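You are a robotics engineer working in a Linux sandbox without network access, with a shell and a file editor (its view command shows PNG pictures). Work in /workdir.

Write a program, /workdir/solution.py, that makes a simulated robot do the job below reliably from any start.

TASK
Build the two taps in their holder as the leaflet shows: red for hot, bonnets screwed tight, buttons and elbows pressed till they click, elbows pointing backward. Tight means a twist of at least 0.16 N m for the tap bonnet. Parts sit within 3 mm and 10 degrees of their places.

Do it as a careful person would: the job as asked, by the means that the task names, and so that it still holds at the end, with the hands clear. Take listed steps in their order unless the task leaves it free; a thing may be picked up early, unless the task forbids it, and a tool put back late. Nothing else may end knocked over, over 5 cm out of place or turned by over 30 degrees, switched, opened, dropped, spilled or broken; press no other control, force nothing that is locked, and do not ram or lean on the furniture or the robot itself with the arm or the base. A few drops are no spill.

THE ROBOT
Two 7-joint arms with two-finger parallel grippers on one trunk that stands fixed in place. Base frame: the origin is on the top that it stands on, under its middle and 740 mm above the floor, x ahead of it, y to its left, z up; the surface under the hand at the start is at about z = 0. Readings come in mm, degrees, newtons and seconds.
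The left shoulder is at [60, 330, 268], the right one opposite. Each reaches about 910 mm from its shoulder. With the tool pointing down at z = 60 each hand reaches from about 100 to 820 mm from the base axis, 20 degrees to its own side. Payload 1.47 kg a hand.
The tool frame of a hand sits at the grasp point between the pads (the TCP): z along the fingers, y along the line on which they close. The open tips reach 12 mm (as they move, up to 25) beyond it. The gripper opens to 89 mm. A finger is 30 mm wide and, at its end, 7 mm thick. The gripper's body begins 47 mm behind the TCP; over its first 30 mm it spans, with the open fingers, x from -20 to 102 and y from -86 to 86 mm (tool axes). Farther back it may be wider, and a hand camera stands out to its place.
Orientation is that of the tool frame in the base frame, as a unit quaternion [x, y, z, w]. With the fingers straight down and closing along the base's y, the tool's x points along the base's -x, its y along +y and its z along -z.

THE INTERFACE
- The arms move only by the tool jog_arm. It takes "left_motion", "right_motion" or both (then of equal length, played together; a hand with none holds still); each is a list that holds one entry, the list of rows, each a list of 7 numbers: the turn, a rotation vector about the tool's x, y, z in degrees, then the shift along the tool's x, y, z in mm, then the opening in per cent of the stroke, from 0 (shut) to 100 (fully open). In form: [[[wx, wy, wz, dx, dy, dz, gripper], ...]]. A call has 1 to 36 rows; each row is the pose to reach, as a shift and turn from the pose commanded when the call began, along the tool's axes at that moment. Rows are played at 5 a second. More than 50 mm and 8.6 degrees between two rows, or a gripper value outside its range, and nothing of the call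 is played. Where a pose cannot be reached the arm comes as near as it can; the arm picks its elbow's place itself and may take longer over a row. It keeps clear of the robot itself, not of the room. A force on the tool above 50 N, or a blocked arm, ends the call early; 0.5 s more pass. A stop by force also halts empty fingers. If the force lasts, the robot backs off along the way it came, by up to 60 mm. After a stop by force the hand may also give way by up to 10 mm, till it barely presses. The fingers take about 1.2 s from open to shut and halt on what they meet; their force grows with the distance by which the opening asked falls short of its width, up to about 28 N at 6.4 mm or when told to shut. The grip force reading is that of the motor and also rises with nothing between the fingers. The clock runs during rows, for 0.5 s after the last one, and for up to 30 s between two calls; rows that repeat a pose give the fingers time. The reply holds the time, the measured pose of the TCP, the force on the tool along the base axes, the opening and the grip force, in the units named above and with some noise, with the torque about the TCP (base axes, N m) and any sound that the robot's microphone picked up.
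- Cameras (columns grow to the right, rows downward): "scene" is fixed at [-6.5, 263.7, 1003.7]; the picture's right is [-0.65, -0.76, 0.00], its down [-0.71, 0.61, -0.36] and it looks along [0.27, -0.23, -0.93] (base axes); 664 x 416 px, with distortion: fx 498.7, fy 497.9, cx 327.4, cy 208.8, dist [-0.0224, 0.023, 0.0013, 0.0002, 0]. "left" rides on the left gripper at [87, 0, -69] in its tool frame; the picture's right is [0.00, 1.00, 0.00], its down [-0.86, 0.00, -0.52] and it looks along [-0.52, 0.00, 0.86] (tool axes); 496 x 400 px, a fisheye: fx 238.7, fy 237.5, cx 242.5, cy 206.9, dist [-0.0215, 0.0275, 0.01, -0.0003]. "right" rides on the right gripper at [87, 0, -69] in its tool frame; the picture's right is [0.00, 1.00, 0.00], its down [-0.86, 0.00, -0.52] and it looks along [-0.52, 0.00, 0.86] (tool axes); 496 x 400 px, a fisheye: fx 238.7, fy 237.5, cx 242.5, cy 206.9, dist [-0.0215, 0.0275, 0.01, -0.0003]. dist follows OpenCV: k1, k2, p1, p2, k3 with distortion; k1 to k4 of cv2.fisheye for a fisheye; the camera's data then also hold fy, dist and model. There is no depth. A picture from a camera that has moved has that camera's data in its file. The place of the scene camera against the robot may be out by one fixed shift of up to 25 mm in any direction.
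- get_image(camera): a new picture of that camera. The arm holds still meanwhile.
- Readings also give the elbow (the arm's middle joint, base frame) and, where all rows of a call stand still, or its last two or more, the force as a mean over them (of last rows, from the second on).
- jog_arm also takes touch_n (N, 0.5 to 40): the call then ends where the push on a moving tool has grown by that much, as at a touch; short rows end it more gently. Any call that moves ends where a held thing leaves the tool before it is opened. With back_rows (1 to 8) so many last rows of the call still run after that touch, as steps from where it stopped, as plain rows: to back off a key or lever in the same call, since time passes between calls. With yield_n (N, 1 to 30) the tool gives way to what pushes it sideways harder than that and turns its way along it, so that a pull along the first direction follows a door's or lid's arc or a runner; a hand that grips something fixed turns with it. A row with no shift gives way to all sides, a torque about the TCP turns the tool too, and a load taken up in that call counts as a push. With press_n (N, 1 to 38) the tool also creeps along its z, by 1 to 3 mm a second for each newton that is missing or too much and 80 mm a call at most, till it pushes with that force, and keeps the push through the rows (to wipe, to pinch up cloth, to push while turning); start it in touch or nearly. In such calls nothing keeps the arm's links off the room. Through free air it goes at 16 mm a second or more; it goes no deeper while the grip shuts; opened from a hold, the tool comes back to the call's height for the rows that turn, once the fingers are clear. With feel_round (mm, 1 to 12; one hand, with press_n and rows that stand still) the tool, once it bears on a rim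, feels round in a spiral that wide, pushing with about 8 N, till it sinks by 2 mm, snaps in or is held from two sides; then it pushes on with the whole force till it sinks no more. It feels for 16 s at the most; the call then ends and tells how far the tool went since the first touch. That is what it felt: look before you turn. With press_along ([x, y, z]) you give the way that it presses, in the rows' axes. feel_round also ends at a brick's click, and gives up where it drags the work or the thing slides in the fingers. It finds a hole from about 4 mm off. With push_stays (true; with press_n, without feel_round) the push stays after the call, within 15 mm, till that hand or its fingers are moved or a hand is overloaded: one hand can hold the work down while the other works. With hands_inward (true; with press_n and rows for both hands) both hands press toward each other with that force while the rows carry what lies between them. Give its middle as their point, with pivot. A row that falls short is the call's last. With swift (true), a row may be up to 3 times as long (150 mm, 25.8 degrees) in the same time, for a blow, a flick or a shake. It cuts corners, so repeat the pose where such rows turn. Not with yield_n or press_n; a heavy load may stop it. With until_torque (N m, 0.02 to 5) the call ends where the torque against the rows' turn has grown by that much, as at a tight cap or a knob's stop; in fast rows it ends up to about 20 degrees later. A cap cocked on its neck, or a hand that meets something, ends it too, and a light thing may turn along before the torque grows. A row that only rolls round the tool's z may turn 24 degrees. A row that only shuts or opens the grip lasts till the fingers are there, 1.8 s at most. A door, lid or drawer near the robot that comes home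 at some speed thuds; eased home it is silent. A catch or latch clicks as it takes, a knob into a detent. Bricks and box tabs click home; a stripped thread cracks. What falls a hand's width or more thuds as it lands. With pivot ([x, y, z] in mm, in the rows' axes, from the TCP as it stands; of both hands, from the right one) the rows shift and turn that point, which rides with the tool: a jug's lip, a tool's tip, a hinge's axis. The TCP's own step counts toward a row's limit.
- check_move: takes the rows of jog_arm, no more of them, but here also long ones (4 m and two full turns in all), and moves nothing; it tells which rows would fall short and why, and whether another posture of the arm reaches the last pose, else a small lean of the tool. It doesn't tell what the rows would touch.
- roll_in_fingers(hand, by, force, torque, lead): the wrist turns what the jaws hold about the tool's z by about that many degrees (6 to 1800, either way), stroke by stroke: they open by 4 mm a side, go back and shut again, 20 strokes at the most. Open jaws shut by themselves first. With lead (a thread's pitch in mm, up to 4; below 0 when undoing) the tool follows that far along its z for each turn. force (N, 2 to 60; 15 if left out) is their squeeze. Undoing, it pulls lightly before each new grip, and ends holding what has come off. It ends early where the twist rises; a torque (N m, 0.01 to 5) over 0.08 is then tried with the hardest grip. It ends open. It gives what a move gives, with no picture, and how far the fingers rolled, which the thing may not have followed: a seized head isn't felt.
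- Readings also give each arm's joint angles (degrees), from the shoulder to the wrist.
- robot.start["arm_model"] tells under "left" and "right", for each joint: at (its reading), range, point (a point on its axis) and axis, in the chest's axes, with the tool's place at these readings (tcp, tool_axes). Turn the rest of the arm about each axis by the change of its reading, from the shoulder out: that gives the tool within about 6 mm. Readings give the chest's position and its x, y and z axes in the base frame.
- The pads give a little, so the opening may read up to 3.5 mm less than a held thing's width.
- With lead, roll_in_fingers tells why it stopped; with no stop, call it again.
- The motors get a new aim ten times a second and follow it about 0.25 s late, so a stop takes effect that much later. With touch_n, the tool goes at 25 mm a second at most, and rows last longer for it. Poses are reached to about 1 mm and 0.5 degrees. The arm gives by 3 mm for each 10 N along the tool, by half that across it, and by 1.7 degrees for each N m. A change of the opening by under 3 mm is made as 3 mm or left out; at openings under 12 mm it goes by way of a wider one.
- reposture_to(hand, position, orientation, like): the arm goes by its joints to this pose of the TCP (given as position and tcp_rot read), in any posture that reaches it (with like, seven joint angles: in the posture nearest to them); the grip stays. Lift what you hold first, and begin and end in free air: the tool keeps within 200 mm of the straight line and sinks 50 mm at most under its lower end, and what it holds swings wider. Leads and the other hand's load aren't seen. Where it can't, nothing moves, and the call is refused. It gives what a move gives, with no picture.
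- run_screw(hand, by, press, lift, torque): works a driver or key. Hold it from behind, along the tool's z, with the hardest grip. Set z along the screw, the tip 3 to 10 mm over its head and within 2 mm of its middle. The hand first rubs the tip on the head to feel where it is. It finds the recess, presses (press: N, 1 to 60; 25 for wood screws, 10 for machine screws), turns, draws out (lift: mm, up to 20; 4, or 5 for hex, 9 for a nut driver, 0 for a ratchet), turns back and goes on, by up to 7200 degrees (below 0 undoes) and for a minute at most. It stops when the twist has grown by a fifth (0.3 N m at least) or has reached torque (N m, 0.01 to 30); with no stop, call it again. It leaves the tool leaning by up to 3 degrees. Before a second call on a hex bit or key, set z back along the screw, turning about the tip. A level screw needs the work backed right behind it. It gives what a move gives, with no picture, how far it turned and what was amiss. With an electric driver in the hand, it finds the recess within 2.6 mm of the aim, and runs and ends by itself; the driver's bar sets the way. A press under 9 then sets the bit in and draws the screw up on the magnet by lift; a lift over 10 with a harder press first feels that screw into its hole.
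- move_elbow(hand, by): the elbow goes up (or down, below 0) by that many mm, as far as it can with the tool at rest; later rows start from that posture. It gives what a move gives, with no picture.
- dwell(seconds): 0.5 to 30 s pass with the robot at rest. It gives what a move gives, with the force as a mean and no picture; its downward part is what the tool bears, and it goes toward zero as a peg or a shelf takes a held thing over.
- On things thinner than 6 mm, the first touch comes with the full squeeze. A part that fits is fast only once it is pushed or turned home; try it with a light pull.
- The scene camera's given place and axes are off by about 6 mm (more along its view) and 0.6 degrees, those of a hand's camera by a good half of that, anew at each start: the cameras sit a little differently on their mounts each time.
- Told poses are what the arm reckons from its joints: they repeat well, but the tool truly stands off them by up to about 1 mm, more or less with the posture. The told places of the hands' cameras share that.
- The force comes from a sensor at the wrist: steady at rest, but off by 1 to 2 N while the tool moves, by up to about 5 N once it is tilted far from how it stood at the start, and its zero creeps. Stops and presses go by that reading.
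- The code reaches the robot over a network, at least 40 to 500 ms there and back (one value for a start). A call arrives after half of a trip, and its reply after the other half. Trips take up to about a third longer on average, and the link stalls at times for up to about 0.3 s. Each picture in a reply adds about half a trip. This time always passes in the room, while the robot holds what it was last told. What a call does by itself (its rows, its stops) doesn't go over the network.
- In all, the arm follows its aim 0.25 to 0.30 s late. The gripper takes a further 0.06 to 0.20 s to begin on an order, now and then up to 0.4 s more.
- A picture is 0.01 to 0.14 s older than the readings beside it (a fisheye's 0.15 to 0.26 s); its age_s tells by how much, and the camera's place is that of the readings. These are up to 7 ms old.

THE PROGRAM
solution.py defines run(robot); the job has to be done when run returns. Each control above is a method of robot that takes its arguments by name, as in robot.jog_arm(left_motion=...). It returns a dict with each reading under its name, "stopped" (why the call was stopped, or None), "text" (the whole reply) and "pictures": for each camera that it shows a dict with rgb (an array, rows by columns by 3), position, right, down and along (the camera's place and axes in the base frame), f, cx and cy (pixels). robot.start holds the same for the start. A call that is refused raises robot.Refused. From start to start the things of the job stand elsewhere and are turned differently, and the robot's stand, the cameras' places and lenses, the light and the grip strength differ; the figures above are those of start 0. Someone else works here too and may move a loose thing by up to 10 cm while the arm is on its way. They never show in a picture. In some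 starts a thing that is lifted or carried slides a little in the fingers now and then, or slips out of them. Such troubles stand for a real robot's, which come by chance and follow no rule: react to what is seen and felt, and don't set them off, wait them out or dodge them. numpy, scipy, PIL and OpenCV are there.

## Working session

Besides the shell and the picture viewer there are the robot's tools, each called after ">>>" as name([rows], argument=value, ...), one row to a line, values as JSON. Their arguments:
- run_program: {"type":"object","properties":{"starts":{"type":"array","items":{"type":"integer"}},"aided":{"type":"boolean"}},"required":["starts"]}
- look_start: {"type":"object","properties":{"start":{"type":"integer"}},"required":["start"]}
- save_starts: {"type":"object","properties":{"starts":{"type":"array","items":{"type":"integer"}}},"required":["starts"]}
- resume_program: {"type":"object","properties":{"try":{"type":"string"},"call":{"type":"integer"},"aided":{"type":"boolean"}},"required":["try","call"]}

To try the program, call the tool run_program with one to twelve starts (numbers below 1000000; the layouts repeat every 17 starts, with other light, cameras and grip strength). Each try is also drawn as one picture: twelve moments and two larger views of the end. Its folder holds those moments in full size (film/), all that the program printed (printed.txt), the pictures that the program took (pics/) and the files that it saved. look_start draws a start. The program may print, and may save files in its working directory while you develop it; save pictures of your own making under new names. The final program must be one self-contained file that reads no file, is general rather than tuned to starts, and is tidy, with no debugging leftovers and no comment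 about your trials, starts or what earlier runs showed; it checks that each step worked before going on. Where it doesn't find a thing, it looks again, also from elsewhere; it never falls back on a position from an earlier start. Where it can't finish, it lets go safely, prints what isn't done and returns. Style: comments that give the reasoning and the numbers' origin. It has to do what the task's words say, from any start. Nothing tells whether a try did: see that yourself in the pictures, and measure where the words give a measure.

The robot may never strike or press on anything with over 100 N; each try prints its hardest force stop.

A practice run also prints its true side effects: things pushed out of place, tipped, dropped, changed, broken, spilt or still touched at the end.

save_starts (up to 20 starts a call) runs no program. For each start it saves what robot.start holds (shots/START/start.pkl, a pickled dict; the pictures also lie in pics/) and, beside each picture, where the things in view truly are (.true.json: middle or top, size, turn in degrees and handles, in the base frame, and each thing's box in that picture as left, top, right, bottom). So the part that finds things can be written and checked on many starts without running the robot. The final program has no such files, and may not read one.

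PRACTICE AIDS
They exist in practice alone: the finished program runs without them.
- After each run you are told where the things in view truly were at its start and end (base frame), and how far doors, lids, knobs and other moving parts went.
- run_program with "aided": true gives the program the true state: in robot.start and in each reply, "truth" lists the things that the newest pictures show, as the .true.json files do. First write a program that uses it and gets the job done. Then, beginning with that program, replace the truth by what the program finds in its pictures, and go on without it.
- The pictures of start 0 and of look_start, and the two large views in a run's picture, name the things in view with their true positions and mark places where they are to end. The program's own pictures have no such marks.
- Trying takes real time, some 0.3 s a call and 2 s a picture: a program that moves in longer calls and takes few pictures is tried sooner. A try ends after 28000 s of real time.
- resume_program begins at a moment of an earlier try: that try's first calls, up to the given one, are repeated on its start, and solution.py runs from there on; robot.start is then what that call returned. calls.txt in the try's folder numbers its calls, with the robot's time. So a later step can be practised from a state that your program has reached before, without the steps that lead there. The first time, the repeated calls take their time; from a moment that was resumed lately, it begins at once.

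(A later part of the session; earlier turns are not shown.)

>>> run_program(starts=[136,137,138,139,140,142,146,147,148,150,151,152], aided=true)

```text
start 136: the program ran to its end; ended at 877 s after 497 calls; force stops 0; side effects: none; picture: runs/030_start136/film.png
truly, at the start (base frame, mm): tap block middle [203.0, -344.0, 28.0], turned 94.0 degrees; valve seal middle [216.0, 341.0, 12.0], turned 96.0 degrees; red plunger middle [99.0, 248.0, 6.0], turned -95.0 degrees; spring middle [286.0, 367.0, 13.0], turned 94.0 degrees; brass washer middle [275.0, 285.0, 16.0], turned -90.0 degrees; valve seal middle [275.0, -133.0, 6.0], turned 34.0 degrees; blue plunger middle [318.0, 146.0, 23.0], turned 180.0 degrees; spring middle [257.0, 195.0, 13.0], turned 178.0 degrees; brass washer middle [275.0, 225.0, 16.0], turned -90.0 degrees; tap bonnet middle [311.0, -78.0, 12.0], turned -127.0 degrees; red push button middle [171.0, 428.0, 7.0], turned -128.0 degrees; red hose elbow middle [29.0, -223.0, 8.0], turned 50.0 degrees; tap bonnet middle [305.0, 97.0, 12.0], turned -52.0 degrees; blue push button middle [94.0, 98.0, 7.0], turned -105.0 degrees; blue hose elbow middle [409.0, -289.0, 8.0], turned 11.0 degrees; tap leaflet middle [511.0, 26.0, 133.0], turned -87.0 degrees
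truly, at the end (base frame, mm): tap block middle [220.0, 30.0, 38.0], turned -90.0 degrees; valve seal middle [197.0, 72.0, 44.0], turned 40.0 degrees; red plunger middle [99.0, 248.0, 6.0], turned -95.0 degrees; spring middle [286.0, 367.0, 13.0], turned 94.0 degrees; brass washer middle [275.0, 285.0, 16.0], turned -90.0 degrees; valve seal middle [198.0, -12.0, 44.0], turned 67.0 degrees; blue plunger middle [318.0, 146.0, 23.0], turned 180.0 degrees; spring middle [257.0, 195.0, 13.0], turned 178.0 degrees; brass washer middle [275.0, 225.0, 16.0], turned -90.0 degrees; tap bonnet middle [311.0, -78.0, 12.0], turned -127.0 degrees; red push button middle [171.0, 428.0, 7.0], turned -128.0 degrees; red hose elbow middle [29.0, -223.0, 8.0], turned 50.0 degrees; tap bonnet middle [305.0, 97.0, 12.0], turned -52.0 degrees; blue push button middle [94.0, 98.0, 7.0], turned -105.0 degrees; blue hose elbow middle [409.0, -289.0, 8.0], turned 11.0 degrees; filter housing middle [263.0, 492.0, 58.0], turned -90.0 degrees
The red tap's seal: the seal is no longer where it was seen.
The red tap's plunger: the fingers met something on the way to the plunger.
The red tap's plunger: no way was found to take it to its place.
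The red tap's plunger: the fingers met something on the way to the plunger.
The red tap's plunger: no way was found to take it to its place.
The red tap's plunger: the fingers met something on the way to the plunger.
The red tap's plunger: no way was found to take it to its place.
The red tap's plunger: the fingers met something on the way to the plunger.
The red tap's plunger: no way was found to take it to its place.
The red tap's plunger: the fingers met something on the way to the plunger.
Stopped: the red tap's plunger could not be fitted. Not done: plunger (red), plunger (blue), spring (red), spring (blue), washer (red), washer (blue), bonnet (red), bonnet (blue), button (red), button (blue), elbow (red), elbow (blue)

start 137: the program ran to its end; ended at 2146 s after 1252 calls; force stops 0; side effects: none; picture: runs/030_start137/film.png
truly, at the start (base frame, mm): tap block middle [242.0, -196.0, 28.0], turned 63.0 degrees; valve seal middle [491.0, 382.0, 6.0], turned 63.0 degrees; red plunger middle [556.0, 248.0, 23.0], turned 177.0 degrees; spring middle [424.0, 110.0, 7.0], turned 156.0 degrees; brass washer middle [358.0, 284.0, 16.0], turned -90.0 degrees; valve seal middle [302.0, 411.0, 6.0], turned -68.0 degrees; blue plunger middle [439.0, 211.0, 29.0], turned -27.0 degrees; spring middle [404.0, 38.0, 7.0], turned -146.0 degrees; brass washer middle [358.0, 224.0, 16.0], turned -90.0 degrees; tap bonnet middle [220.0, -63.0, 12.0], turned -132.0 degrees; red push button middle [433.0, -64.0, 7.0], turned 37.0 degrees; red hose elbow middle [419.0, -207.0, 8.0], turned -111.0 degrees; tap bonnet middle [351.0, -253.0, 12.0], turned 124.0 degrees; blue push button middle [447.0, 379.0, 11.0], turned 120.0 degrees; blue hose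 elbow middle [211.0, -305.0, 8.0], turned 41.0 degrees; tap leaflet middle [591.0, -9.0, 133.0], turned -90.0 degrees
truly, at the end (base frame, mm): tap block middle [320.0, 30.0, 38.0], turned -90.0 degrees; tap bonnet middle [298.0, 72.0, 68.0], turned -134.0 degrees; red push button middle [298.0, 73.0, 95.0], turned 67.0 degrees; red hose elbow middle [356.0, 72.0, 64.0], turned -90.0 degrees; tap bonnet middle [297.0, -12.0, 68.0], turned 170.0 degrees; blue push button middle [298.0, -12.0, 95.0], turned -159.0 degrees; blue hose elbow middle [355.0, -12.0, 64.0], turned -90.0 degrees; filter housing middle [268.0, 492.0, 58.0], turned -90.0 degrees; filter housing middle [363.0, 492.0, 58.0], turned -90.0 degrees; white cartridge middle [258.0, 582.0, 35.0], turned -90.0 degrees; green cartridge middle [333.0, 582.0, 35.0], turned -90.0 degrees; filter housing middle [458.0, 492.0, 58.0], turned -90.0 degrees; black cartridge middle [408.0, 582.0, 35.0], turned -90.0 degrees; flow knob middle [433.0, 647.0, 8.0], turned -90.0 degrees; check valve middle [433.0, 700.0, 9.0], turned -90.0 degrees; filter base middle [308.0, 810.0, 29.0], turned -90.0 degrees
The blue tap's button: the button does not go in.
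The red tap's elbow: it slipped out of the fingers.
Both taps are built.

start 138: the program ran to its end; ended at 2876 s after 1886 calls; force stops 1, the hardest at 50 N; side effects: none; picture: runs/030_start138/film.png
truly, at the start (base frame, mm): tap block middle [176.0, -136.0, 28.0], turned 108.0 degrees; valve seal middle [202.0, 184.0, 6.0], turned -103.0 degrees; red plunger middle [89.0, 232.0, 23.0], turned -114.0 degrees; spring middle [321.0, 321.0, 13.0], turned 69.0 degrees; brass washer middle [375.0, 285.0, 16.0], turned -90.0 degrees; valve seal middle [416.0, 212.0, 12.0], turned -103.0 degrees; blue plunger middle [132.0, 92.0, 23.0], turned -48.0 degrees; spring middle [301.0, 395.0, 6.0], turned 6.0 degrees; brass washer middle [375.0, 225.0, 16.0], turned -90.0 degrees; tap bonnet middle [397.0, -197.0, 12.0], turned 127.0 degrees; red push button middle [510.0, 262.0, 7.0], turned -34.0 degrees; red hose elbow middle [316.0, -160.0, 8.0], turned 163.0 degrees; tap bonnet middle [246.0, -324.0, 12.0], turned -154.0 degrees; blue push button middle [363.0, 418.0, 7.0], turned 170.0 degrees; blue hose elbow middle [413.0, -14.0, 8.0], turned 44.0 degrees; tap leaflet middle [614.0, -28.0, 133.0], turned -88.0 degrees
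truly, at the end (base frame, mm): tap block middle [320.0, 30.0, 38.0], turned -90.0 degrees; red plunger middle [298.0, 72.0, 73.0], turned -98.0 degrees; brass washer middle [294.0, -10.0, 72.0], turned -129.0 degrees; blue plunger middle [304.0, -1.0, 72.0], turned -67.0 degrees; spring middle [301.0, -16.0, 70.0], turned 35.0 degrees; brass washer middle [298.0, 73.0, 72.0], turned -119.0 degrees; tap bonnet middle [397.0, -197.0, 12.0], turned 127.0 degrees; red push button middle [510.0, 262.0, 7.0], turned -34.0 degrees; red hose elbow middle [316.0, -160.0, 8.0], turned 163.0 degrees; tap bonnet middle [246.0, -324.0, 12.0], turned -154.0 degrees; blue push button middle [363.0, 418.0, 7.0], turned 170.0 degrees; blue hose elbow middle [413.0, -14.0, 8.0], turned 44.0 degrees; filter housing middle [268.0, 492.0, 58.0], turned -90.0 degrees; filter housing middle [363.0, 492.0, 58.0], turned -90.0 degrees; green cartridge middle [333.0, 582.0, 35.0], turned -90.0 degrees; filter housing middle [458.0, 492.0, 58.0], turned -90.0 degrees
The blue tap's spring: stopped (left hand): the force on the tool passed its limit at 50 N (the readings are from after the stop); the commanded pose is now the measured one.
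The blue tap's spring: it was not found.
The blue tap's washer: it is not on its seat.
The blue tap's washer: it was not found.
The blue tap's washer: it was not found.
The blue tap's washer: it was not found.
The blue tap's washer: it was not found.
The blue tap's washer: it was not found.
Stopped: the blue tap's washer could not be fitted. Not done: washer (blue), bonnet (red), bonnet (blue), button (red), button (blue), elbow (red), elbow (blue)

start 139: the program ran to its end; ended at 446 s after 289 calls; force stops 0; side effects: tap seal0 is still touched; picture: runs/030_start139/film.png
truly, at the start (base frame, mm): tap block middle [201.0, -121.0, 28.0], turned 179.0 degrees; valve seal middle [161.0, 312.0, 6.0], turned 104.0 degrees; red plunger middle [431.0, 327.0, 29.0], turned -31.0 degrees; spring middle [256.0, 279.0, 13.0], turned -71.0 degrees; brass washer middle [375.0, 285.0, 16.0], turned -90.0 degrees; valve seal middle [427.0, 47.0, 6.0], turned -100.0 degrees; blue plunger middle [145.0, 86.0, 23.0], turned 102.0 degrees; spring middle [354.0, -100.0, 7.0], turned -178.0 degrees; brass washer middle [375.0, 225.0, 16.0], turned -90.0 degrees; tap bonnet middle [363.0, -170.0, 12.0], turned 49.0 degrees; red push button middle [369.0, 179.0, 10.0], turned 44.0 degrees; red hose elbow middle [471.0, -276.0, 8.0], turned -119.0 degrees; tap bonnet middle [536.0, -218.0, 12.0], turned 5.0 degrees; blue push button middle [483.0, 301.0, 7.0], turned 72.0 degrees; blue hose elbow middle [401.0, -349.0, 8.0], turned -137.0 degrees; tap leaflet middle [603.0, 38.0, 133.0], turned -85.0 degrees
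truly, at the end (base frame, mm): tap block middle [320.0, 31.0, 38.0], turned -90.0 degrees; valve seal middle [161.0, 312.0, 6.0], turned 104.0 degrees; red plunger middle [431.0, 327.0, 29.0], turned -31.0 degrees; spring middle [256.0, 279.0, 13.0], turned -71.0 degrees; valve seal middle [298.0, 72.0, 44.0], turned -118.0 degrees; blue plunger middle [145.0, 86.0, 23.0], turned 102.0 degrees; spring middle [354.0, -100.0, 7.0], turned -178.0 degrees; brass washer middle [375.0, 225.0, 16.0], turned -90.0 degrees; tap bonnet middle [363.0, -170.0, 12.0], turned 49.0 degrees; red push button middle [369.0, 179.0, 10.0], turned 44.0 degrees; red hose elbow middle [471.0, -276.0, 8.0], turned -119.0 degrees; tap bonnet middle [536.0, -218.0, 12.0], turned 5.0 degrees; blue push button middle [483.0, 301.0, 7.0], turned 72.0 degrees; blue hose elbow middle [401.0, -349.0, 8.0], turned -137.0 degrees; parts board middle [348.0, 285.0, 7.0], turned -90.0 degrees; filter housing middle [268.0, 492.0, 58.0], turned -90.0 degrees
The blue tap's seal: the left arm finds no way to [161. 312.  49.].
The blue tap's seal: it was not found.
The blue tap's seal: it was not found.
The blue tap's seal: it was not found.
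The blue tap's seal: it was not found.
The blue tap's seal: it was not found.
Stopped: the blue tap's seal could not be fitted. Not done: seal (blue), plunger (red), plunger (blue), spring (red), spring (blue), washer (red), washer (blue), bonnet (red), bonnet (blue), button (red), button (blue), elbow (red), elbow (blue)
CRASH e 633, in travel
    raise NoWay(f"the {self.side} arm does not reach {goal[:3, 3].round()}")
tap.NoWay: the left arm does not reach [272. 542. 330.]

start 140: the program ran to its end; ended at 545 s after 376 calls; force stops 0; side effects: none; picture: runs/030_start140/film.png
truly, at the start (base frame, mm): tap block middle [195.0, -229.0, 28.0], turned 56.0 degrees; red plunger middle [570.0, 296.0, 23.0], turned 97.0 degrees; spring middle [491.0, 295.0, 7.0], turned 32.0 degrees; brass washer middle [311.0, 324.0, 16.0], turned -84.0 degrees; valve seal middle [131.0, 92.0, 6.0], turned -120.0 degrees; blue plunger middle [403.0, 169.0, 23.0], turned -147.0 degrees; spring middle [287.0, 457.0, 7.0], turned 65.0 degrees; brass washer middle [317.0, 265.0, 16.0], turned -84.0 degrees; tap bonnet middle [76.0, 65.0, 12.0], turned 64.0 degrees; red push button middle [73.0, 190.0, 7.0], turned -140.0 degrees; red hose elbow middle [389.0, 35.0, 8.0], turned -121.0 degrees; tap bonnet middle [283.0, -23.0, 12.0], turned -29.0 degrees; blue push button middle [226.0, 268.0, 13.0], turned 29.0 degrees; blue hose elbow middle [120.0, -14.0, 8.0], turned -164.0 degrees; tap leaflet middle [558.0, 28.0, 133.0], turned -93.0 degrees; box of gloves middle [583.0, 365.0, 28.0], turned -89.0 degrees
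truly, at the end (base frame, mm): tap block middle [270.0, 81.0, 38.0], turned -90.0 degrees; valve seal middle [247.0, 123.0, 44.0], turned 173.0 degrees; red plunger middle [570.0, 296.0, 23.0], turned 97.0 degrees; spring middle [491.0, 295.0, 7.0], turned 32.0 degrees; brass washer middle [311.0, 324.0, 16.0], turned -84.0 degrees; valve seal middle [247.0, 39.0, 44.0], turned -138.0 degrees; blue plunger middle [403.0, 169.0, 23.0], turned -147.0 degrees; spring middle [287.0, 457.0, 7.0], turned 65.0 degrees; brass washer middle [317.0, 265.0, 16.0], turned -84.0 degrees; tap bonnet middle [76.0, 65.0, 12.0], turned 64.0 degrees; red push button middle [73.0, 190.0, 7.0], turned -140.0 degrees; red hose elbow middle [389.0, 35.0, 8.0], turned -121.0 degrees; tap bonnet middle [283.0, -23.0, 12.0], turned -29.0 degrees; blue push button middle [226.0, 268.0, 13.0], turned 29.0 degrees; blue hose elbow middle [120.0, -14.0, 8.0], turned -164.0 degrees; filter housing middle [313.0, 542.0, 58.0], turned -90.0 degrees
The red tap's plunger: no way was found to take it to its place.
The red tap's plunger: no way was found to take it to its place.
The red tap's plunger: no way was found to take it to its place.
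The red tap's plunger: no way was found to take it to its place.
The red tap's plunger: no way was found to take it to its place.
Stopped: the red tap's plunger could not be fitted. Not done: plunger (red), plunger (blue), spring (red), spring (blue), washer (red), washer (blue), bonnet (red), bonnet (blue), button (red), button (blue), elbow (red), elbow (blue)

start 142: the program ran to its end; ended at 2091 s after 1122 calls; force stops 0; side effects: none; picture: runs/030_start142/film.png
truly, at the start (base frame, mm): tap block middle [240.0, -308.0, 28.0], turned -150.0 degrees; valve seal middle [128.0, 168.0, 6.0], turned 108.0 degrees; red plunger middle [492.0, 304.0, 23.0], turned -44.0 degrees; spring middle [122.0, 134.0, 7.0], turned 103.0 degrees; brass washer middle [396.0, 176.0, 16.0], turned -89.0 degrees; valve seal middle [460.0, -113.0, 6.0], turned 103.0 degrees; blue plunger middle [242.0, 50.0, 23.0], turned -103.0 degrees; spring middle [109.0, 88.0, 7.0], turned 108.0 degrees; brass washer middle [397.0, 116.0, 16.0], turned -89.0 degrees; tap bonnet middle [289.0, -484.0, 12.0], turned -31.0 degrees; red push button middle [356.0, 87.0, 13.0], turned -12.0 degrees; red hose elbow middle [462.0, -226.0, 8.0], turned -92.0 degrees; tap bonnet middle [186.0, -67.0, 12.0], turned 74.0 degrees; blue push button middle [447.0, -22.0, 7.0], turned 90.0 degrees; blue hose elbow middle [362.0, -181.0, 8.0], turned -69.0 degrees; tap leaflet middle [620.0, -128.0, 133.0], turned -89.0 degrees
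truly, at the end (base frame, mm): tap block middle [320.0, -71.0, 38.0], turned -90.0 degrees; tap bonnet middle [298.0, -28.0, 68.0], turned 58.0 degrees; red push button middle [298.0, -29.0, 95.0], turned -27.0 degrees; red hose elbow middle [356.0, -29.0, 64.0], turned -90.0 degrees; tap bonnet middle [298.0, -112.0, 68.0], turned 42.0 degrees; blue push button middle [298.0, -112.0, 95.0], turned 104.0 degrees; blue hose elbow middle [356.0, -112.0, 64.0], turned -86.0 degrees; white cartridge middle [258.0, 482.0, 35.0], turned -90.0 degrees; filter housing middle [268.0, 392.0, 58.0], turned -90.0 degrees; green cartridge middle [333.0, 482.0, 35.0], turned -90.0 degrees; filter housing middle [363.0, 392.0, 58.0], turned -90.0 degrees; black cartridge middle [408.0, 482.0, 35.0], turned -90.0 degrees; filter housing middle [458.0, 392.0, 58.0], turned -90.0 degrees; filter base middle [308.0, 710.0, 29.0], turned -90.0 degrees; flow knob middle [433.0, 547.0, 8.0], turned -90.0 degrees
The red tap's bonnet: the bonnet is no longer where it was seen.
Both taps are built.

start 146: the program ran to its end; ended at 1815 s after 1038 calls; force stops 0; side effects: none; picture: runs/030_start146/film.png
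truly, at the start (base frame, mm): tap block middle [274.0, -363.0, 28.0], turned -36.0 degrees; valve seal middle [224.0, 245.0, 12.0], turned -134.0 degrees; red plunger middle [485.0, 144.0, 23.0], turned -95.0 degrees; spring middle [120.0, 100.0, 7.0], turned -64.0 degrees; brass washer middle [325.0, 285.0, 16.0], turned -90.0 degrees; valve seal middle [177.0, 372.0, 9.0], turned -88.0 degrees; blue plunger middle [592.0, 217.0, 23.0], turned -61.0 degrees; spring middle [343.0, 99.0, 7.0], turned 87.0 degrees; brass washer middle [325.0, 225.0, 16.0], turned -90.0 degrees; tap bonnet middle [169.0, 68.0, 12.0], turned -58.0 degrees; red hose elbow middle [316.0, -130.0, 8.0], turned -67.0 degrees; tap bonnet middle [113.0, -19.0, 12.0], turned 26.0 degrees; blue push button middle [29.0, 85.0, 7.0], turned -25.0 degrees; blue hose elbow middle [233.0, -198.0, 8.0], turned -157.0 degrees; tap leaflet middle [536.0, -103.0, 133.0], turned -90.0 degrees; parts board middle [298.0, 285.0, 7.0], turned -90.0 degrees
truly, at the end (base frame, mm): tap block middle [270.0, 30.0, 38.0], turned -90.0 degrees; tap bonnet middle [248.0, 72.0, 68.0], turned -75.0 degrees; red push button middle [249.0, 72.0, 95.0], turned -162.0 degrees; red hose elbow middle [306.0, 71.0, 64.0], turned -92.0 degrees; tap bonnet middle [248.0, -12.0, 68.0], turned 34.0 degrees; blue push button middle [248.0, -12.0, 95.0], turned -72.0 degrees; blue hose elbow middle [306.0, -13.0, 64.0], turned -91.0 degrees; filter housing middle [313.0, 492.0, 58.0], turned -90.0 degrees; filter housing middle [218.0, 492.0, 58.0], turned -90.0 degrees; green cartridge middle [283.0, 582.0, 35.0], turned -90.0 degrees; filter housing middle [408.0, 492.0, 58.0], turned -90.0 degrees; white cartridge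 middle [208.0, 582.0, 35.0], turned -90.0 degrees; black cartridge middle [358.0, 582.0, 35.0], turned -90.0 degrees; parts board middle [298.0, 285.0, 7.0], turned -90.0 degrees; box of labels middle [583.0, 525.0, 28.0], turned -87.0 degrees
Both taps are built.

start 147: the program ran to its end; ended at 1971 s after 1101 calls; force stops 0; side effects: none; picture: runs/030_start147/film.png
truly, at the start (base frame, mm): tap block middle [288.0, -307.0, 28.0], turned 96.0 degrees; valve seal middle [265.0, 163.0, 6.0], turned 71.0 degrees; red plunger middle [560.0, 348.0, 23.0], turned -152.0 degrees; spring middle [408.0, 84.0, 7.0], turned 102.0 degrees; brass washer middle [325.0, 301.0, 16.0], turned -96.0 degrees; valve seal middle [251.0, 341.0, 12.0], turned -9.0 degrees; blue plunger middle [546.0, 271.0, 23.0], turned 48.0 degrees; spring middle [380.0, 315.0, 13.0], turned -94.0 degrees; brass washer middle [319.0, 241.0, 16.0], turned -96.0 degrees; tap bonnet middle [183.0, 59.0, 12.0], turned 157.0 degrees; red push button middle [188.0, 362.0, 11.0], turned 123.0 degrees; red hose elbow middle [302.0, -126.0, 8.0], turned 127.0 degrees; tap bonnet middle [430.0, -48.0, 12.0], turned -11.0 degrees; blue push button middle [227.0, 247.0, 13.0], turned -64.0 degrees; blue hose elbow middle [168.0, -92.0, 8.0], turned -123.0 degrees; tap leaflet middle [587.0, 25.0, 133.0], turned -93.0 degrees
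truly, at the end (base frame, mm): tap block middle [320.0, 31.0, 38.0], turned -90.0 degrees; tap bonnet middle [298.0, 73.0, 68.0], turned 175.0 degrees; red push button middle [298.0, 73.0, 95.0], turned 82.0 degrees; red hose elbow middle [356.0, 73.0, 64.0], turned -86.0 degrees; tap bonnet middle [298.0, -11.0, 68.0], turned 3.0 degrees; blue push button middle [298.0, -11.0, 95.0], turned -82.0 degrees; blue hose elbow middle [356.0, -12.0, 64.0], turned -92.0 degrees; filter housing middle [268.0, 492.0, 58.0], turned -90.0 degrees; filter housing middle [363.0, 492.0, 58.0], turned -90.0 degrees; white cartridge middle [258.0, 582.0, 35.0], turned -90.0 degrees; green cartridge middle [333.0, 582.0, 35.0], turned -90.0 degrees; filter housing middle [458.0, 492.0, 58.0], turned -90.0 degrees; black cartridge middle [408.0, 582.0, 35.0], turned -90.0 degrees; flow knob middle [433.0, 647.0, 8.0], turned -90.0 degrees; check valve middle [433.0, 700.0, 9.0], turned -90.0 degrees; parts board middle [299.0, 304.0, 7.0], turned -96.0 degrees
The red tap's spring: the spring is no longer where it was seen.
Both taps are built.

start 148: the program ran to its end; ended at 2142 s after 1368 calls; force stops 0; side effects: none; picture: runs/030_start148/film.png
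truly, at the start (base frame, mm): tap block middle [324.0, -265.0, 28.0], turned -71.0 degrees; valve seal middle [362.0, 226.0, 12.0], turned -66.0 degrees; red plunger middle [164.0, 186.0, 23.0], turned -175.0 degrees; spring middle [372.0, 377.0, 7.0], turned -176.0 degrees; brass washer middle [325.0, 235.0, 16.0], turned -90.0 degrees; valve seal middle [183.0, 368.0, 6.0], turned 149.0 degrees; blue plunger middle [238.0, 363.0, 23.0], turned -78.0 degrees; spring middle [374.0, -125.0, 7.0], turned 74.0 degrees; brass washer middle [325.0, 175.0, 16.0], turned -90.0 degrees; tap bonnet middle [361.0, 41.0, 12.0], turned 127.0 degrees; red push button middle [126.0, 25.0, 7.0], turned -54.0 degrees; red hose elbow middle [330.0, -50.0, 11.0], turned 42.0 degrees; tap bonnet middle [454.0, -405.0, 12.0], turned -129.0 degrees; blue push button middle [34.0, 134.0, 7.0], turned 129.0 degrees; blue hose elbow middle [411.0, -84.0, 8.0], turned -159.0 degrees; tap leaflet middle [566.0, -62.0, 133.0], turned -85.0 degrees
truly, at the end (base frame, mm): tap block middle [270.0, -20.0, 38.0], turned -90.0 degrees; red plunger middle [247.0, 23.0, 73.0], turned 157.0 degrees; blue plunger middle [248.0, -61.0, 73.0], turned -106.0 degrees; tap bonnet middle [248.0, 22.0, 68.0], turned 115.0 degrees; red push button middle [39.0, 28.0, 7.0], turned -35.0 degrees; red hose elbow middle [330.0, -50.0, 11.0], turned 42.0 degrees; tap bonnet middle [248.0, -62.0, 68.0], turned -67.0 degrees; blue push button middle [34.0, 134.0, 7.0], turned 129.0 degrees; blue hose elbow middle [411.0, -84.0, 8.0], turned -159.0 degrees; filter housing middle [313.0, 442.0, 58.0], turned -90.0 degrees; filter housing middle [218.0, 442.0, 58.0], turned -90.0 degrees; green cartridge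 middle [283.0, 532.0, 35.0], turned -90.0 degrees; white cartridge middle [208.0, 532.0, 35.0], turned -90.0 degrees; black cartridge middle [358.0, 532.0, 35.0], turned -90.0 degrees; filter housing middle [408.0, 442.0, 58.0], turned -90.0 degrees; flow knob middle [383.0, 597.0, 8.0], turned -90.0 degrees
The blue tap's seal: no way was found to take it to its place.
The red tap's button: the button is no longer where it was seen.
The red tap's button: it was not found.
The red tap's button: it was not found.
The red tap's button: it was not found.
The red tap's button: it was not found.
The red tap's button: it was not found.
Stopped: the red tap's button could not be fitted. Not done: button (red), button (blue), elbow (red), elbow (blue)

start 150: the program ran to its end; ended at 1530 s after 1071 calls; force stops 0; side effects: none; picture: runs/030_start150/film.png
truly, at the start (base frame, mm): tap block middle [194.0, -370.0, 28.0], turned 90.0 degrees; valve seal middle [235.0, -72.0, 6.0], turned -75.0 degrees; red plunger middle [468.0, -110.0, 23.0], turned 138.0 degrees; spring middle [336.0, 256.0, 13.0], turned 108.0 degrees; brass washer middle [375.0, 185.0, 16.0], turned -90.0 degrees; valve seal middle [215.0, -163.0, 6.0], turned 100.0 degrees; blue plunger middle [273.0, 320.0, 23.0], turned -42.0 degrees; spring middle [299.0, -228.0, 7.0], turned 58.0 degrees; brass washer middle [375.0, 125.0, 16.0], turned -90.0 degrees; tap bonnet middle [173.0, -249.0, 12.0], turned 28.0 degrees; red push button middle [337.0, 75.0, 7.0], turned 111.0 degrees; red hose elbow middle [378.0, -463.0, 8.0], turned 160.0 degrees; tap bonnet middle [154.0, -51.0, 12.0], turned 131.0 degrees; blue push button middle [162.0, 107.0, 7.0], turned -42.0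 degrees; blue hose elbow middle [389.0, -133.0, 8.0], turned 175.0 degrees; parts board middle [348.0, 185.0, 7.0], turned -90.0 degrees
truly, at the end (base frame, mm): tap block middle [320.0, -70.0, 38.0], turned -90.0 degrees; blue plunger middle [299.0, -112.0, 73.0], turned -71.0 degrees; tap bonnet middle [298.0, -112.0, 68.0], turned 44.0 degrees; red push button middle [298.0, -28.0, 95.0], turned 95.0 degrees; red hose elbow middle [355.0, -27.0, 64.0], turned -88.0 degrees; tap bonnet middle [297.0, -28.0, 68.0], turned 118.0 degrees; blue push button middle [299.0, -112.0, 95.0], turned -72.0 degrees; blue hose elbow middle [356.0, -111.0, 65.0], turned -89.0 degrees; white cartridge middle [258.0, 482.0, 35.0], turned -90.0 degrees; filter housing middle [268.0, 392.0, 58.0], turned -90.0 degrees; green cartridge middle [333.0, 482.0, 35.0], turned -90.0 degrees; filter housing middle [363.0, 392.0, 58.0], turned -90.0 degrees; black cartridge middle [408.0, 482.0, 35.0], turned -90.0 degrees; filter housing middle [458.0, 392.0, 58.0], turned -90.0 degrees; filter base middle [308.0, 710.0, 29.0], turned -90.0 degrees; flow knob middle [433.0, 547.0, 8.0], turned -90.0 degrees
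The blue tap's elbow: the block does not sit in its holder.
The blue tap's elbow: the block does not sit in its holder.
The blue tap's elbow: the block does not sit in its holder.
The blue tap's elbow: the block does not sit in its holder.
The blue tap's elbow: the block does not sit in its holder.
Stopped: the blue tap's elbow could not be fitted. Not done: elbow (blue)

start 151: the program ran to its end; ended at 2009 s after 1325 calls; force stops 0; side effects: tap button1 on the floor; picture: runs/030_start151/film.png
truly, at the start (base frame, mm): tap block middle [144.0, -625.0, 28.0], turned -62.0 degrees; valve seal middle [165.0, -31.0, 6.0], turned 137.0 degrees; red plunger middle [346.0, 132.0, 23.0], turned -46.0 degrees; spring middle [561.0, 75.0, 7.0], turned -45.0 degrees; brass washer middle [375.0, -15.0, 16.0], turned -90.0 degrees; valve seal middle [79.0, -17.0, 6.0], turned 179.0 degrees; blue plunger middle [424.0, -246.0, 23.0], turned -86.0 degrees; spring middle [489.0, 120.0, 7.0], turned -66.0 degrees; brass washer middle [375.0, -75.0, 16.0], turned -90.0 degrees; tap bonnet middle [462.0, -580.0, 12.0], turned -13.0 degrees; red push button middle [544.0, 32.0, 7.0], turned 155.0 degrees; red hose elbow middle [177.0, -425.0, 8.0], turned -176.0 degrees; tap bonnet middle [454.0, -424.0, 12.0], turned 70.0 degrees; blue push button middle [166.0, 20.0, 7.0], turned 99.0 degrees; blue hose elbow middle [410.0, -311.0, 8.0], turned -130.0 degrees; parts board middle [348.0, -15.0, 7.0], turned -90.0 degrees
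truly, at the end (base frame, mm): tap block middle [320.0, -270.0, 38.0], turned -90.0 degrees; blue plunger middle [298.0, -313.0, 73.0], turned -56.0 degrees; tap bonnet middle [298.0, -228.0, 68.0], turned 36.0 degrees; red push button middle [298.0, -229.0, 95.0], turned 155.0 degrees; red hose elbow middle [177.0, -425.0, 8.0], turned -176.0 degrees; tap bonnet middle [298.0, -312.0, 68.0], turned 95.0 degrees; blue hose elbow middle [410.0, -311.0, 8.0], turned -130.0 degrees; filter base middle [308.0, 510.0, 29.0], turned -90.0 degrees; top disc middle [433.0, 509.0, 8.0], turned -90.0 degrees; check valve middle [433.0, 400.0, 9.0], turned -90.0 degrees; white cartridge middle [258.0, 282.0, 35.0], turned -90.0 degrees; green cartridge middle [333.0, 282.0, 35.0], turned -90.0 degrees; flow knob middle [433.0, 347.0, 8.0], turned -90.0 degrees; black cartridge middle [408.0, 282.0, 35.0], turned -90.0 degrees; filter leaflet middle [632.0, 510.0, 133.0], turned -90.0 degrees; filter housing middle [268.0, 192.0, 58.0], turned -90.0 degrees
The blue tap's washer: it slipped out of the fingers.
The blue tap's button: it slipped out of the fingers.
The blue tap's button: it was not found.
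The blue tap's button: it was not found.
The blue tap's button: it was not found.
The blue tap's button: it was not found.
The blue tap's button: it was not found.
Stopped: the blue tap's button could not be fitted. Not done: button (blue), elbow (red), elbow (blue)

start 152: the program ran to its end; ended at 1643 s after 1060 calls; force stops 0; side effects: none; picture: runs/030_start152/film.png
truly, at the start (base frame, mm): tap block middle [284.0, -207.0, 28.0], turned -1.0 degrees; valve seal middle [225.0, 333.0, 6.0], turned 171.0 degrees; red plunger middle [160.0, 28.0, 23.0], turned 118.0 degrees; spring middle [443.0, 331.0, 7.0], turned 0.0 degrees; brass washer middle [375.0, 185.0, 16.0], turned -90.0 degrees; valve seal middle [175.0, -73.0, 6.0], turned -90.0 degrees; blue plunger middle [184.0, -32.0, 23.0], turned -109.0 degrees; spring middle [153.0, 228.0, 7.0], turned -130.0 degrees; brass washer middle [375.0, 125.0, 16.0], turned -90.0 degrees; tap bonnet middle [447.0, -226.0, 12.0], turned -137.0 degrees; red push button middle [462.0, 70.0, 7.0], turned -148.0 degrees; red hose elbow middle [230.0, -299.0, 8.0], turned 25.0 degrees; tap bonnet middle [423.0, -118.0, 12.0], turned 66.0 degrees; blue push button middle [514.0, 327.0, 7.0], turned -45.0 degrees; blue hose elbow middle [386.0, -314.0, 8.0], turned 179.0 degrees; parts board middle [348.0, 185.0, 7.0], turned -90.0 degrees
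truly, at the end (base frame, mm): tap block middle [320.0, -70.0, 38.0], turned -90.0 degrees; tap bonnet middle [297.0, -112.0, 68.0], turned -109.0 degrees; red push button middle [298.0, -28.0, 95.0], turned -173.0 degrees; tap bonnet middle [298.0, -28.0, 68.0], turned 94.0 degrees; blue push button middle [297.0, -112.0, 95.0], turned -106.0 degrees; blue hose elbow middle [355.0, -112.0, 64.0], turned -90.0 degrees; white cartridge middle [258.0, 482.0, 35.0], turned -90.0 degrees; filter housing middle [268.0, 392.0, 58.0], turned -90.0 degrees; green cartridge middle [333.0, 482.0, 35.0], turned -90.0 degrees; filter housing middle [363.0, 392.0, 58.0], turned -90.0 degrees; black cartridge middle [408.0, 482.0, 35.0], turned -90.0 degrees; filter housing middle [458.0, 392.0, 58.0], turned -90.0 degrees; filter base middle [308.0, 710.0, 29.0], turned -90.0 degrees; flow knob middle [433.0, 547.0, 8.0], turned -90.0 degrees; check valve middle [433.0, 600.0, 9.0], turned -90.0 degrees; top disc middle [433.0, 709.0, 8.0], turned -90.0 degrees
Both taps are built.
```

```bash
cd /workdir
grep -n "====" runs/030_start136/log.txt | tail -2; sed -n '/==== 3/,$p' runs/030_start136/log.txt | cut -c1-220 | head -50
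```

```text
22: 293 ==== 2 seal blue t484 cpu39
28: 333 ==== 3 plunger red t544 cpu43
 333 ==== 3 plunger red t544 cpu43
 346  inspect left plunger [110.  247.6   7.4] score 0.81 moved [-0.9 -0.4 -0.6] true-est [0.1 0.9 0.5] tilt 98/97
 354 TROUBLE in pick the fingers met something on the way to the plunger
 369  inspect left plunger [109.1 247.2   6.8] score 0.79 moved [ 0.  -0.1  0.2] true-est [0.1 1.  0.3] tilt 98/97
 369 TROUBLE in find no way was found to take it to its place
 381  inspect left plunger [109.1 247.1   7.1] score 0.82 moved [ 0.   0.  -0.3] true-est [0.1 0.9 0.6] tilt 98/97
 389 TROUBLE in pick the fingers met something on the way to the plunger
 404  inspect left plunger [109.1 247.2   6.8] score 0.80 moved [ 0.1 -0.1  0.1] true-est [-0.1  1.   0.4] tilt 98/97
 404 TROUBLE in find no way was found to take it to its place
 416  inspect left plunger [109.3 247.1   6.9] score 0.77 moved [-0.1  0.1  0.1] true-est [0.1 0.9 0.3] tilt 98/97
 424 TROUBLE in pick the fingers met something on the way to the plunger
 439  inspect left plunger [109.1 247.2   7. ] score 0.77 moved [ 0.2 -0.1  0.1] true-est [-0.1  1.   0.3] tilt 98/98
 439 TROUBLE in find no way was found to take it to its place
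 451  inspect left plunger [109.3 247.1   7.1] score 0.81 moved [-0.2 -0.  -0.2] true-est [0.  1.  0.5] tilt 98/97
 459 TROUBLE in pick the fingers met something on the way to the plunger
 474  inspect left plunger [109.2 247.1   6.9] score 0.81 moved [-0.1  0.1 -0.1] true-est [0.1 0.9 0.6] tilt 98/98
 474 TROUBLE in find no way was found to take it to its place
 486  inspect left plunger [109.1 247.2   6.8] score 0.80 moved [0.  0.1 0.2] true-est [0.1 0.9 0.4] tilt 98/97
 494 TROUBLE in pick the fingers met something on the way to the plunger
 494 TROUBLE in fit the red tap's plunger could not be fitted
 497 END t877 cpu150
```

```bash
cd /workdir && sed -n '/==== 6/,/==== 8/p' runs/030_start138/log.txt | cut -c1-220 | head -60; echo; sed -n '/==== 2/,$p' runs/030_start139/log.txt | cut -c1-200 | head -30
```

```text
 441 ==== 6 spring blue t716 cpu44
 455  inspect left spring [301.6 394.4   6. ] GONE
 474  search [301.6 394.4   6. ] [('elbow', array([ 321., -161.,   10.])), ('button', array([510., 262.,   7.])), ('elbow', array([408., -18.,  10.])), ('bonnet', array([ 396., -198.,   12.])), ('bonnet', array([ 245., -
 483  views 3 of 4
 483  inspect left spring [457.2 522.8   6. ] GONE
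 497  inspect left spring [299.6 396.4   7. ] GONE
 516  search [457.2 522.8   6. ] [('elbow', array([ 321., -161.,   10.])), ('button', array([510., 262.,   7.])), ('elbow', array([408., -18.,  10.])), ('bonnet', array([ 396., -198.,   12.])), ('bonnet', array([ 245., -
 528  inspect left spring [293.2 678.8   7. ] GONE
 542  inspect left spring [621.2 552.8   7. ] GONE
 556  inspect left spring [535.2 602.8   7. ] GONE
 569  inspect left spring [445.2 652.8   7. ] GONE
 582  inspect left spring [603.2 646.8   7. ] GONE
 695  search None [('button', array([436., 697.,  12.])), ('bonnet', array([268., 745.,  17.])), ('washer', array([375., 226.,  15.])), ('washer', array([375., 286.,  15.])), ('elbow', array([ 322., -161.,   10.])), ('bu
 707  inspect right spring [300.  392.4   7. ] GONE
 722  inspect left spring [536.  604.4   7. ] GONE
 735  inspect right spring [ 382.  -543.6    7. ] GONE
 740    * reposture_to stopped (left hand): the force on the tool passed its limit at 50 N (t  [-0.9, 0.6, 0.3]
 740 TROUBLE in reposture stopped (left hand): the force on the tool passed its limit at 50 N (the readings are from after the stop); the commanded pose is now the measured one
 753  inspect left spring [622.  592.4   7. ] GONE
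 766  inspect right spring [  26.  -529.6    7. ] GONE
 779  inspect right spring [ 532.  -519.6    7. ] GONE
 792  inspect left spring [320.  598.4   7. ] GONE
 905  search None [('button', array([436., 697.,  12.])), ('bonnet', array([268., 745.,  17.])), ('washer', array([375., 226.,  15.])), ('washer', array([375., 286.,  15.])), ('elbow', array([ 322., -162.,   10.])), ('bu
 917  inspect right spring [300.  392.4   7. ] score 0.31 moved [ 2.7  3.7 -1. ] true-est [-1.7 -1.1  0. ] tilt 90/90
 932  inspect left spring [302.7 396.1   6. ] GONE
 945  inspect right spring [ 382.  -543.6    7. ] GONE
 959  inspect right spring [  -0.  -529.6    7. ] GONE
 973  inspect right spring [ 532.  -519.6    7. ] GONE
 986  inspect left spring [320.  598.4   7. ] GONE
 986 TROUBLE in find it was not found
1004  search [302.7 396.1   6. ] [('button', array([436., 697.,  12.])), ('bonnet', array([268., 745.,  17.])), ('elbow', array([ 322., -162.,   10.])), ('button', array([510., 262.,   7.])), ('elbow', array([409., -17.,
1018  inspect left spring [298.7 398.1   7. ] GONE
1130  search None [('button', array([436., 697.,  12.])), ('bonnet', array([268., 745.,  17.])), ('washer', array([375., 226.,  15.])), ('washer', array([375., 286.,  15.])), ('elbow', array([ 321., -162.,   10.])), ('bu
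1143  inspect left spring [300.  390.4   7. ] score 0.30 moved [ 0.1  8.9 -0.5] true-est [ 0.9 -4.3 -0.5] tilt 90/0
1151  picked left lean 30 w 3.8 width 12.4 grip at [-13.5   0.   22.2]
1155  in hand False [-2.  0.] -0.03 w 12.4 lean 30 true-est [-4.3 -0.2 -2.4] tilt 90/0
1157    * jog_arm stopped in row 6 (left hand): the force on the tool changed by as much  [-0.7, 0.5, 1.8]
1160    * jog_arm stopped in row 7 (left hand): the force on the tool changed by as much  [-0.7, 0.6, 0.9]
1163    * jog_arm stopped in row 6 (left hand): the force on the tool changed by as much  [-1.0, 0.6, 1.0]
1166    * jog_arm stopped in row 6 (left hand): the force on the tool changed by as much  [-0.6, 0.4, 1.0]
1169    * jog_arm stopped in row 7 (left hand): the force on the tool changed by as much  [-0.9, 0.8, 1.4]
1172    * jog_arm stopped in row 6 (left hand): the force on the tool changed by as much  [-0.8, 0.6, 1.1]
1175    * jog_arm stopped in row 6 (left hand): the force on the tool changed by as much  [-0.9, 0.8, 0.7]
1178    * jog_arm stopped in row 6 (left hand): the force on the tool changed by as much  [-1.1, 0.7, 1.0]
1181    * jog_arm stopped in row 7 (left hand): the force on the tool changed by as much  [-0.7, 0.8, 0.8]
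1184    * jog_arm stopped in row 6 (left hand): the force on the tool changed by as much  [-0.9, 0.7, 1.4]
1187    * jog_arm stopped in row 6 (left hand): the force on the tool changed by as much  [-0.9, 0.7, 0.8]
1190    * jog_arm stopped in row 8 (left hand): the force on the tool changed by as much  [-0.9, 0.7, -0.2]
1193    * jog_arm stopped in row 6 (left hand): the force on the tool changed by as much  [-0.5, 0.6, 0.8]
1196    * jog_arm stopped in row 6 (left hand): the force on the tool changed by as much  [-0.7, 0.8, 0.6]
1199    * jog_arm stopped in row 8 (left hand): the force on the tool changed by as much  [-0.9, 0.8, 0.8]
1202    * jog_arm stopped in row 7 (left hand): the force on the tool changed by as much  [-0.6, 0.6, 1.2]
1205    * jog_arm stopped in row 25 (left hand): the force on the tool changed by as muc  [-1.0, 0.8, -0.4]
1206  let go at [ -0.1 -41.7  66.4] F [-0.8  0.9 -0.9] w 12.4
1220  look spring block [ 0.3 -0.1  9.7] [-0.2 -0.7  0.2] part [ -0.3 -41.5  55. ] rot [ 0.   0.  -0.1] score 0.37 true-est [-0.5 -4.4  6.8] tilt 122/0 stem [  0.5 -41.8  94. ]
1220 ==== 7 washer red t1942 cpu131
1233  inspect left washer [374.8 225.9  15.5] score 0.78 moved [-0.1  0.1  0.1] true-est [ 0.3 -1.   0.4] tilt 0/0
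1241  picked left lean 0 w 4.8 width 17.7 grip at [-0.3  0.  24.4]
1245  in hand False [-0.6 -0.5] 0.78 w 17.7 lean 0 true-est [ 0.1  0.4 -0.3] tilt 0/0
1247  let go at [-0.1 42.2 69.5] F [-0.4  0.7 -0.8] w 17.7

 244 ==== 2 seal blue t339 cpu25
 258  inspect left seal [161.1 311.8   6. ] score 0.67 moved [-0.3  0.3 -0.2] true-est [ 0.2 -0.1  0.2] tilt 0/0
 266  picked left lean -30 w 2.7 width 16.7 grip at [13.7  0.  24.7]
 267 TROUBLE in travel the left arm finds no way to [298. -11. 115.]
 269 TROUBLE in travel the left arm finds no way to [161. 312.  49.]
 270 TROUBLE in travel the left arm finds no way to [326.  45. 210.]
 271 TROUBLE in travel the left arm finds no way to [383. 112. 210.]
 272 TROUBLE in travel the left arm finds no way to [424. 190. 210.]
 273 TROUBLE in travel the left arm finds no way to [446. 276. 210.]
 274 TROUBLE in travel the left arm finds no way to [448. 364. 210.]
 275 TROUBLE in travel the left arm finds no way to [431. 450. 210.]
 276 TROUBLE in travel the left arm finds no way to [394. 531. 210.]
 277 TROUBLE in travel the left arm finds no way to [341. 601. 210.]
 278 TROUBLE in travel the left arm finds no way to [272. 657. 210.]
 279 TROUBLE in travel the left arm finds no way to [ 32. 598. 210.]
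 280 TROUBLE in travel the left arm finds no way to [116. 594. 210.]
 281 TROUBLE in travel the left arm finds no way to [195. 564. 210.]
 282 TROUBLE in travel the left arm finds no way to [261. 511. 210.]
 283 TROUBLE in travel the left arm finds no way to [307. 440. 210.]
 284 TROUBLE in travel the left arm finds no way to [328. 358. 210.]
 285 TROUBLE in travel the left arm finds no way to [324. 274. 210.]
 286 TROUBLE in travel the left arm finds no way to [294. 195. 210.]
 287 TROUBLE in travel the left arm finds no way to [241. 129. 210.]
 288 TROUBLE in travel the left arm finds no way to [170.  83. 210.]
 289 TROUBLE in travel the left arm finds no way to [272. 542. 330.]
 289 TROUBLE in travel the left arm does not reach [272. 542. 330.]
 289 TROUBLE in travel the left arm does not reach [272. 542. 330.]
 289 TROUBLE in travel the left arm does not reach [272. 542. 330.]
 289 TROUBLE in travel the left arm does not reach [272. 542. 330.]
 289 TROUBLE in travel the left arm does not reach [272. 542. 330.]
```

```bash
cd /workdir && sed -n '/==== 14/,$p' runs/030_start150/log.txt | cut -c1-220 | head -24; echo; sed -n '/==== 12/,$p' runs/030_start151/log.txt | cut -c1-200 | head -14; echo; grep -B6 -A10 "slipped out" runs/030_start151/log.txt | cut -c1-200 | head -20; echo;  sed -n '/==== 11/,$p' runs/030_start148/log.txt | cut -c1-200 | head -14
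```

```text
 903 ==== 14 elbow blue t1353 cpu65
 916  inspect right elbow [ 393.5 -133.    10.1] score 0.69 moved [ 0.  -0.5 -0.7] true-est [ 0.4 -0.5 -0.2] tilt 90/90
 926  picked right lean 50 w 3.1 width 20.4 grip at [-10.9   0.   22.3]
 931  in hand False [-1.  -0.1] 0.09 w 20.4 lean -40 true-est [-0.6 -0.1 -1.2] tilt 1/0
 933    * jog_arm stopped in row 6 (right hand): the force on the tool changed by as muc  [0.1, -0.2, 1.3]
 936    * jog_arm stopped in row 5 (right hand): the force on the tool changed by as muc  [0.0, 0.1, 1.2]
 939  let go at [ 49.9 -42.   51.4] F [0.4 0.2 0.6] w 20.4
 956  look elbow block [-1.2  0.1 11.2] [-0.1  1.2 -0.1] part [ 50.1 -42.1  52.6] rot [-2.4 -0.  85.8] score 0.55 true-est [ 0.   0.6 -0.6] tilt 0/2 stem 
 967  turned elbow -86
 979  look elbow block [-1.4  0.1 11.5] [0.1 1.6 0.4] part [ 49.3 -42.   52.1] rot [-0.9 -1.5  8.1] score 0.54 true-est [ 1.5 -0.5 -0.5] tilt 0/2 stem 
 990  turned elbow -8
1002  look elbow block [-1.4  0.2 11.8] [0.2 1.7 0.2] part [ 49.4 -41.4  52.3] rot [-0.7 -0.5 -6. ] score 0.52 true-est [ 1.  -0.1 -0.6] tilt 0/1 stem 
1013  turned elbow 6
1025 TROUBLE in look the block does not sit in its holder
1036 TROUBLE in look the block does not sit in its holder
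1047 TROUBLE in look the block does not sit in its holder
1058 TROUBLE in look the block does not sit in its holder
1069 TROUBLE in look the block does not sit in its holder
1069 TROUBLE in fit the blue tap's elbow could not be fitted
1071 END t1530 cpu71

 811 ==== 12 button blue t1381 cpu76
 826  inspect right button [162.4  20.2  12. ] score 0.89 moved [ 3.8  0.4 -5.4] true-est [-0.2 -0.5  0.4] tilt 0/0
 844  inspect left button [166.2  20.5   6.6] score 0.92 moved [ 0.2 -0.9 -0. ] true-est [-0.5  0.4  0.4] tilt 0/0
 852  picked left lean 0 w 4.7 width 24.1 grip at [-0.3  0.  21.5]
 854    * reposture_to stopped (left hand): the held thing left the tool; the commanded pose  thud [0.1, -1.0, -0.1]
 854 TROUBLE in reposture it slipped out of the fingers
 855    * dwell  thud [0.6, 0.4, -0.3]
 855  let go at [-87.4 164.7 112.2] F [-0.3 -1.5  0. ] w 0.0
 856    * jog_arm  thud [0.0, -1.0, 0.2]
 879  search [ 211.2 -105.9  112.4] [('elbow', array([ 182., -425.,   10.])), ('elbow', array([ 414., -307.,   10.])), ('bonnet', array([ 336., -258.,   27.]))]
 968  search None [('bonnet', array([ 336., -258.,   27.])), ('elbow', array([ 182., -425.,   10.])), ('elbow', array([ 414., -307.,   10.]))]
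 968 TROUBLE in find it was not found
1057  search None [('bonnet', array([ 336., -258.,   27.])), ('seal', array([619., -14.,   9.])), ('elbow', array([ 182., -425.,   10.])), ('elbow', array([ 413., -307.,   10.]))]
1057 TROUBLE in find it was not found

 513  let go at [-0.7 41.6 68.8] F [ 0.  -0.5  0.3] w 17.6
 527  look washer block [ 0.3 -0.6  9.9] [-0.5 -0.6  0.3] part [-0.4 41.3 68.8] rot [ 1.6 -0.1  0.2] score 0.76 true-est [-0.1  0.4  0.5] tilt 0/2 stem [-0.3 40.8 95.3]
 527 ==== 8 washer blue t739 cpu61
 541  inspect left washer [376.  -15.5  15.5] score 0.78 moved [-0.5 -0.   0.1] true-est [-0.4  0.5  0.4] tilt 0/0
 549  picked left lean 0 w 4.8 width 17.6 grip at [-0.4  0.  24.2]
 550    * jog_arm stopped in row 3 (left hand): the held thing left the tool; the comman  [0.2, -0.5, 0.5]
 550 TROUBLE in travel it slipped out of the fingers
 551  let go at [ 76.8 255.3  72.4] F [ 0.2 -0.7  0.4] w 0.0
 574  search [375.5 -15.4  72.6] [('elbow', array([ 182., -425.,   10.])), ('bonnet', array([ 463., -580.,   12.])), ('bonnet', array([ 455., -423.,   12.])), ('button', array([162.,  20.,  12.])), ('
 588  inspect left washer [379.6 -40.7   8.5] score 0.81 moved [ 0.  -0.8 -0.3] true-est [-0.7  0.5  0.8] tilt 0/0
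 596  picked left lean 0 w 4.1 width 17.3 grip at [-2.8  0.  25. ]
 600  in hand False [-1.4 -0.3] 0.68 w 17.3 lean 0 true-est [-1.4  0.2 -0.7] tilt 0/0
 602  let go at [  0.  -42.2  69.2] F [ 0.3 -0.8  0.5] w 17.3
 616  look washer block [ 0.3 -0.5  9.6] [-0.5 -0.6  0.3] part [ -0.3 -42.4  68.6] rot [-0.4 -0.2  0.4] score 0.77 true-est [-0.1  1.   0.7] tilt 0/0 stem [ -0.5 -42.9  95.1]
 616 ==== 9 bonnet red t856 cpu68
 630  inspect right bonnet [ 462.8 -579.9   11.7] score 0.89 moved [-0.7 -0.2 -1. ] true-est [-0.1  0.1  1. ] tilt 0/0
 638  picked right lean 0 w 5.0 width 34.9 grip at [ 0.4  0.  20.8]
--
 811  look button block [0.4 0.  8.8] [ 0.1 -1.   0.5] part [-0.9 41.3 87.7] rot [-0.1  0.2  0.5] score 0.88 true-est [0.3 0.4 0.1] tilt 0/0 stem 
 811 ==== 12 button blue t1381 cpu76

 745 ==== 11 button red t1368 cpu101
 762  inspect left button [126.4  25.    7. ] score 0.90 moved [ 0.1  0.5 -0.5] true-est [-0.6 -0.6  0.5] tilt 0/0
 767 TROUBLE in pick the button is no longer where it was seen
 782  inspect left button [126.6  25.6   6.5] GONE
 802  search [126.6  25.6   6.5] [('elbow', array([334., -46.,  10.])), ('elbow', array([415., -82.,  10.])), ('button', array([ 34., 135.,   7.])), ('spring', array([300., -98.,  16.]))]
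 915  search None [('spring', array([300., -98.,  16.])), ('elbow', array([334., -46.,  10.])), ('button', array([ 33., 134.,   7.])), ('elbow', array([416., -82.,  10.]))]
 915 TROUBLE in find it was not found
1028  search None [('spring', array([300., -98.,  16.])), ('elbow', array([335., -46.,  10.])), ('button', array([ 34., 134.,   7.])), ('elbow', array([415., -82.,  10.]))]
1028 TROUBLE in find it was not found
1141  search None [('spring', array([300., -98.,  16.])), ('elbow', array([334., -46.,  10.])), ('button', array([ 34., 134.,   7.])), ('elbow', array([415., -82.,  10.]))]
1141 TROUBLE in find it was not found
1254  search None [('spring', array([300., -98.,  16.])), ('elbow', array([335., -46.,  10.])), ('button', array([ 33., 134.,   7.])), ('elbow', array([415., -81.,  10.]))]
1254 TROUBLE in find it was not found
1367  search None [('spring', array([300., -98.,  16.])), ('elbow', array([335., -46.,  10.])), ('button', array([ 35., 134.,   7.])), ('elbow', array([415., -82.,  10.]))]
```

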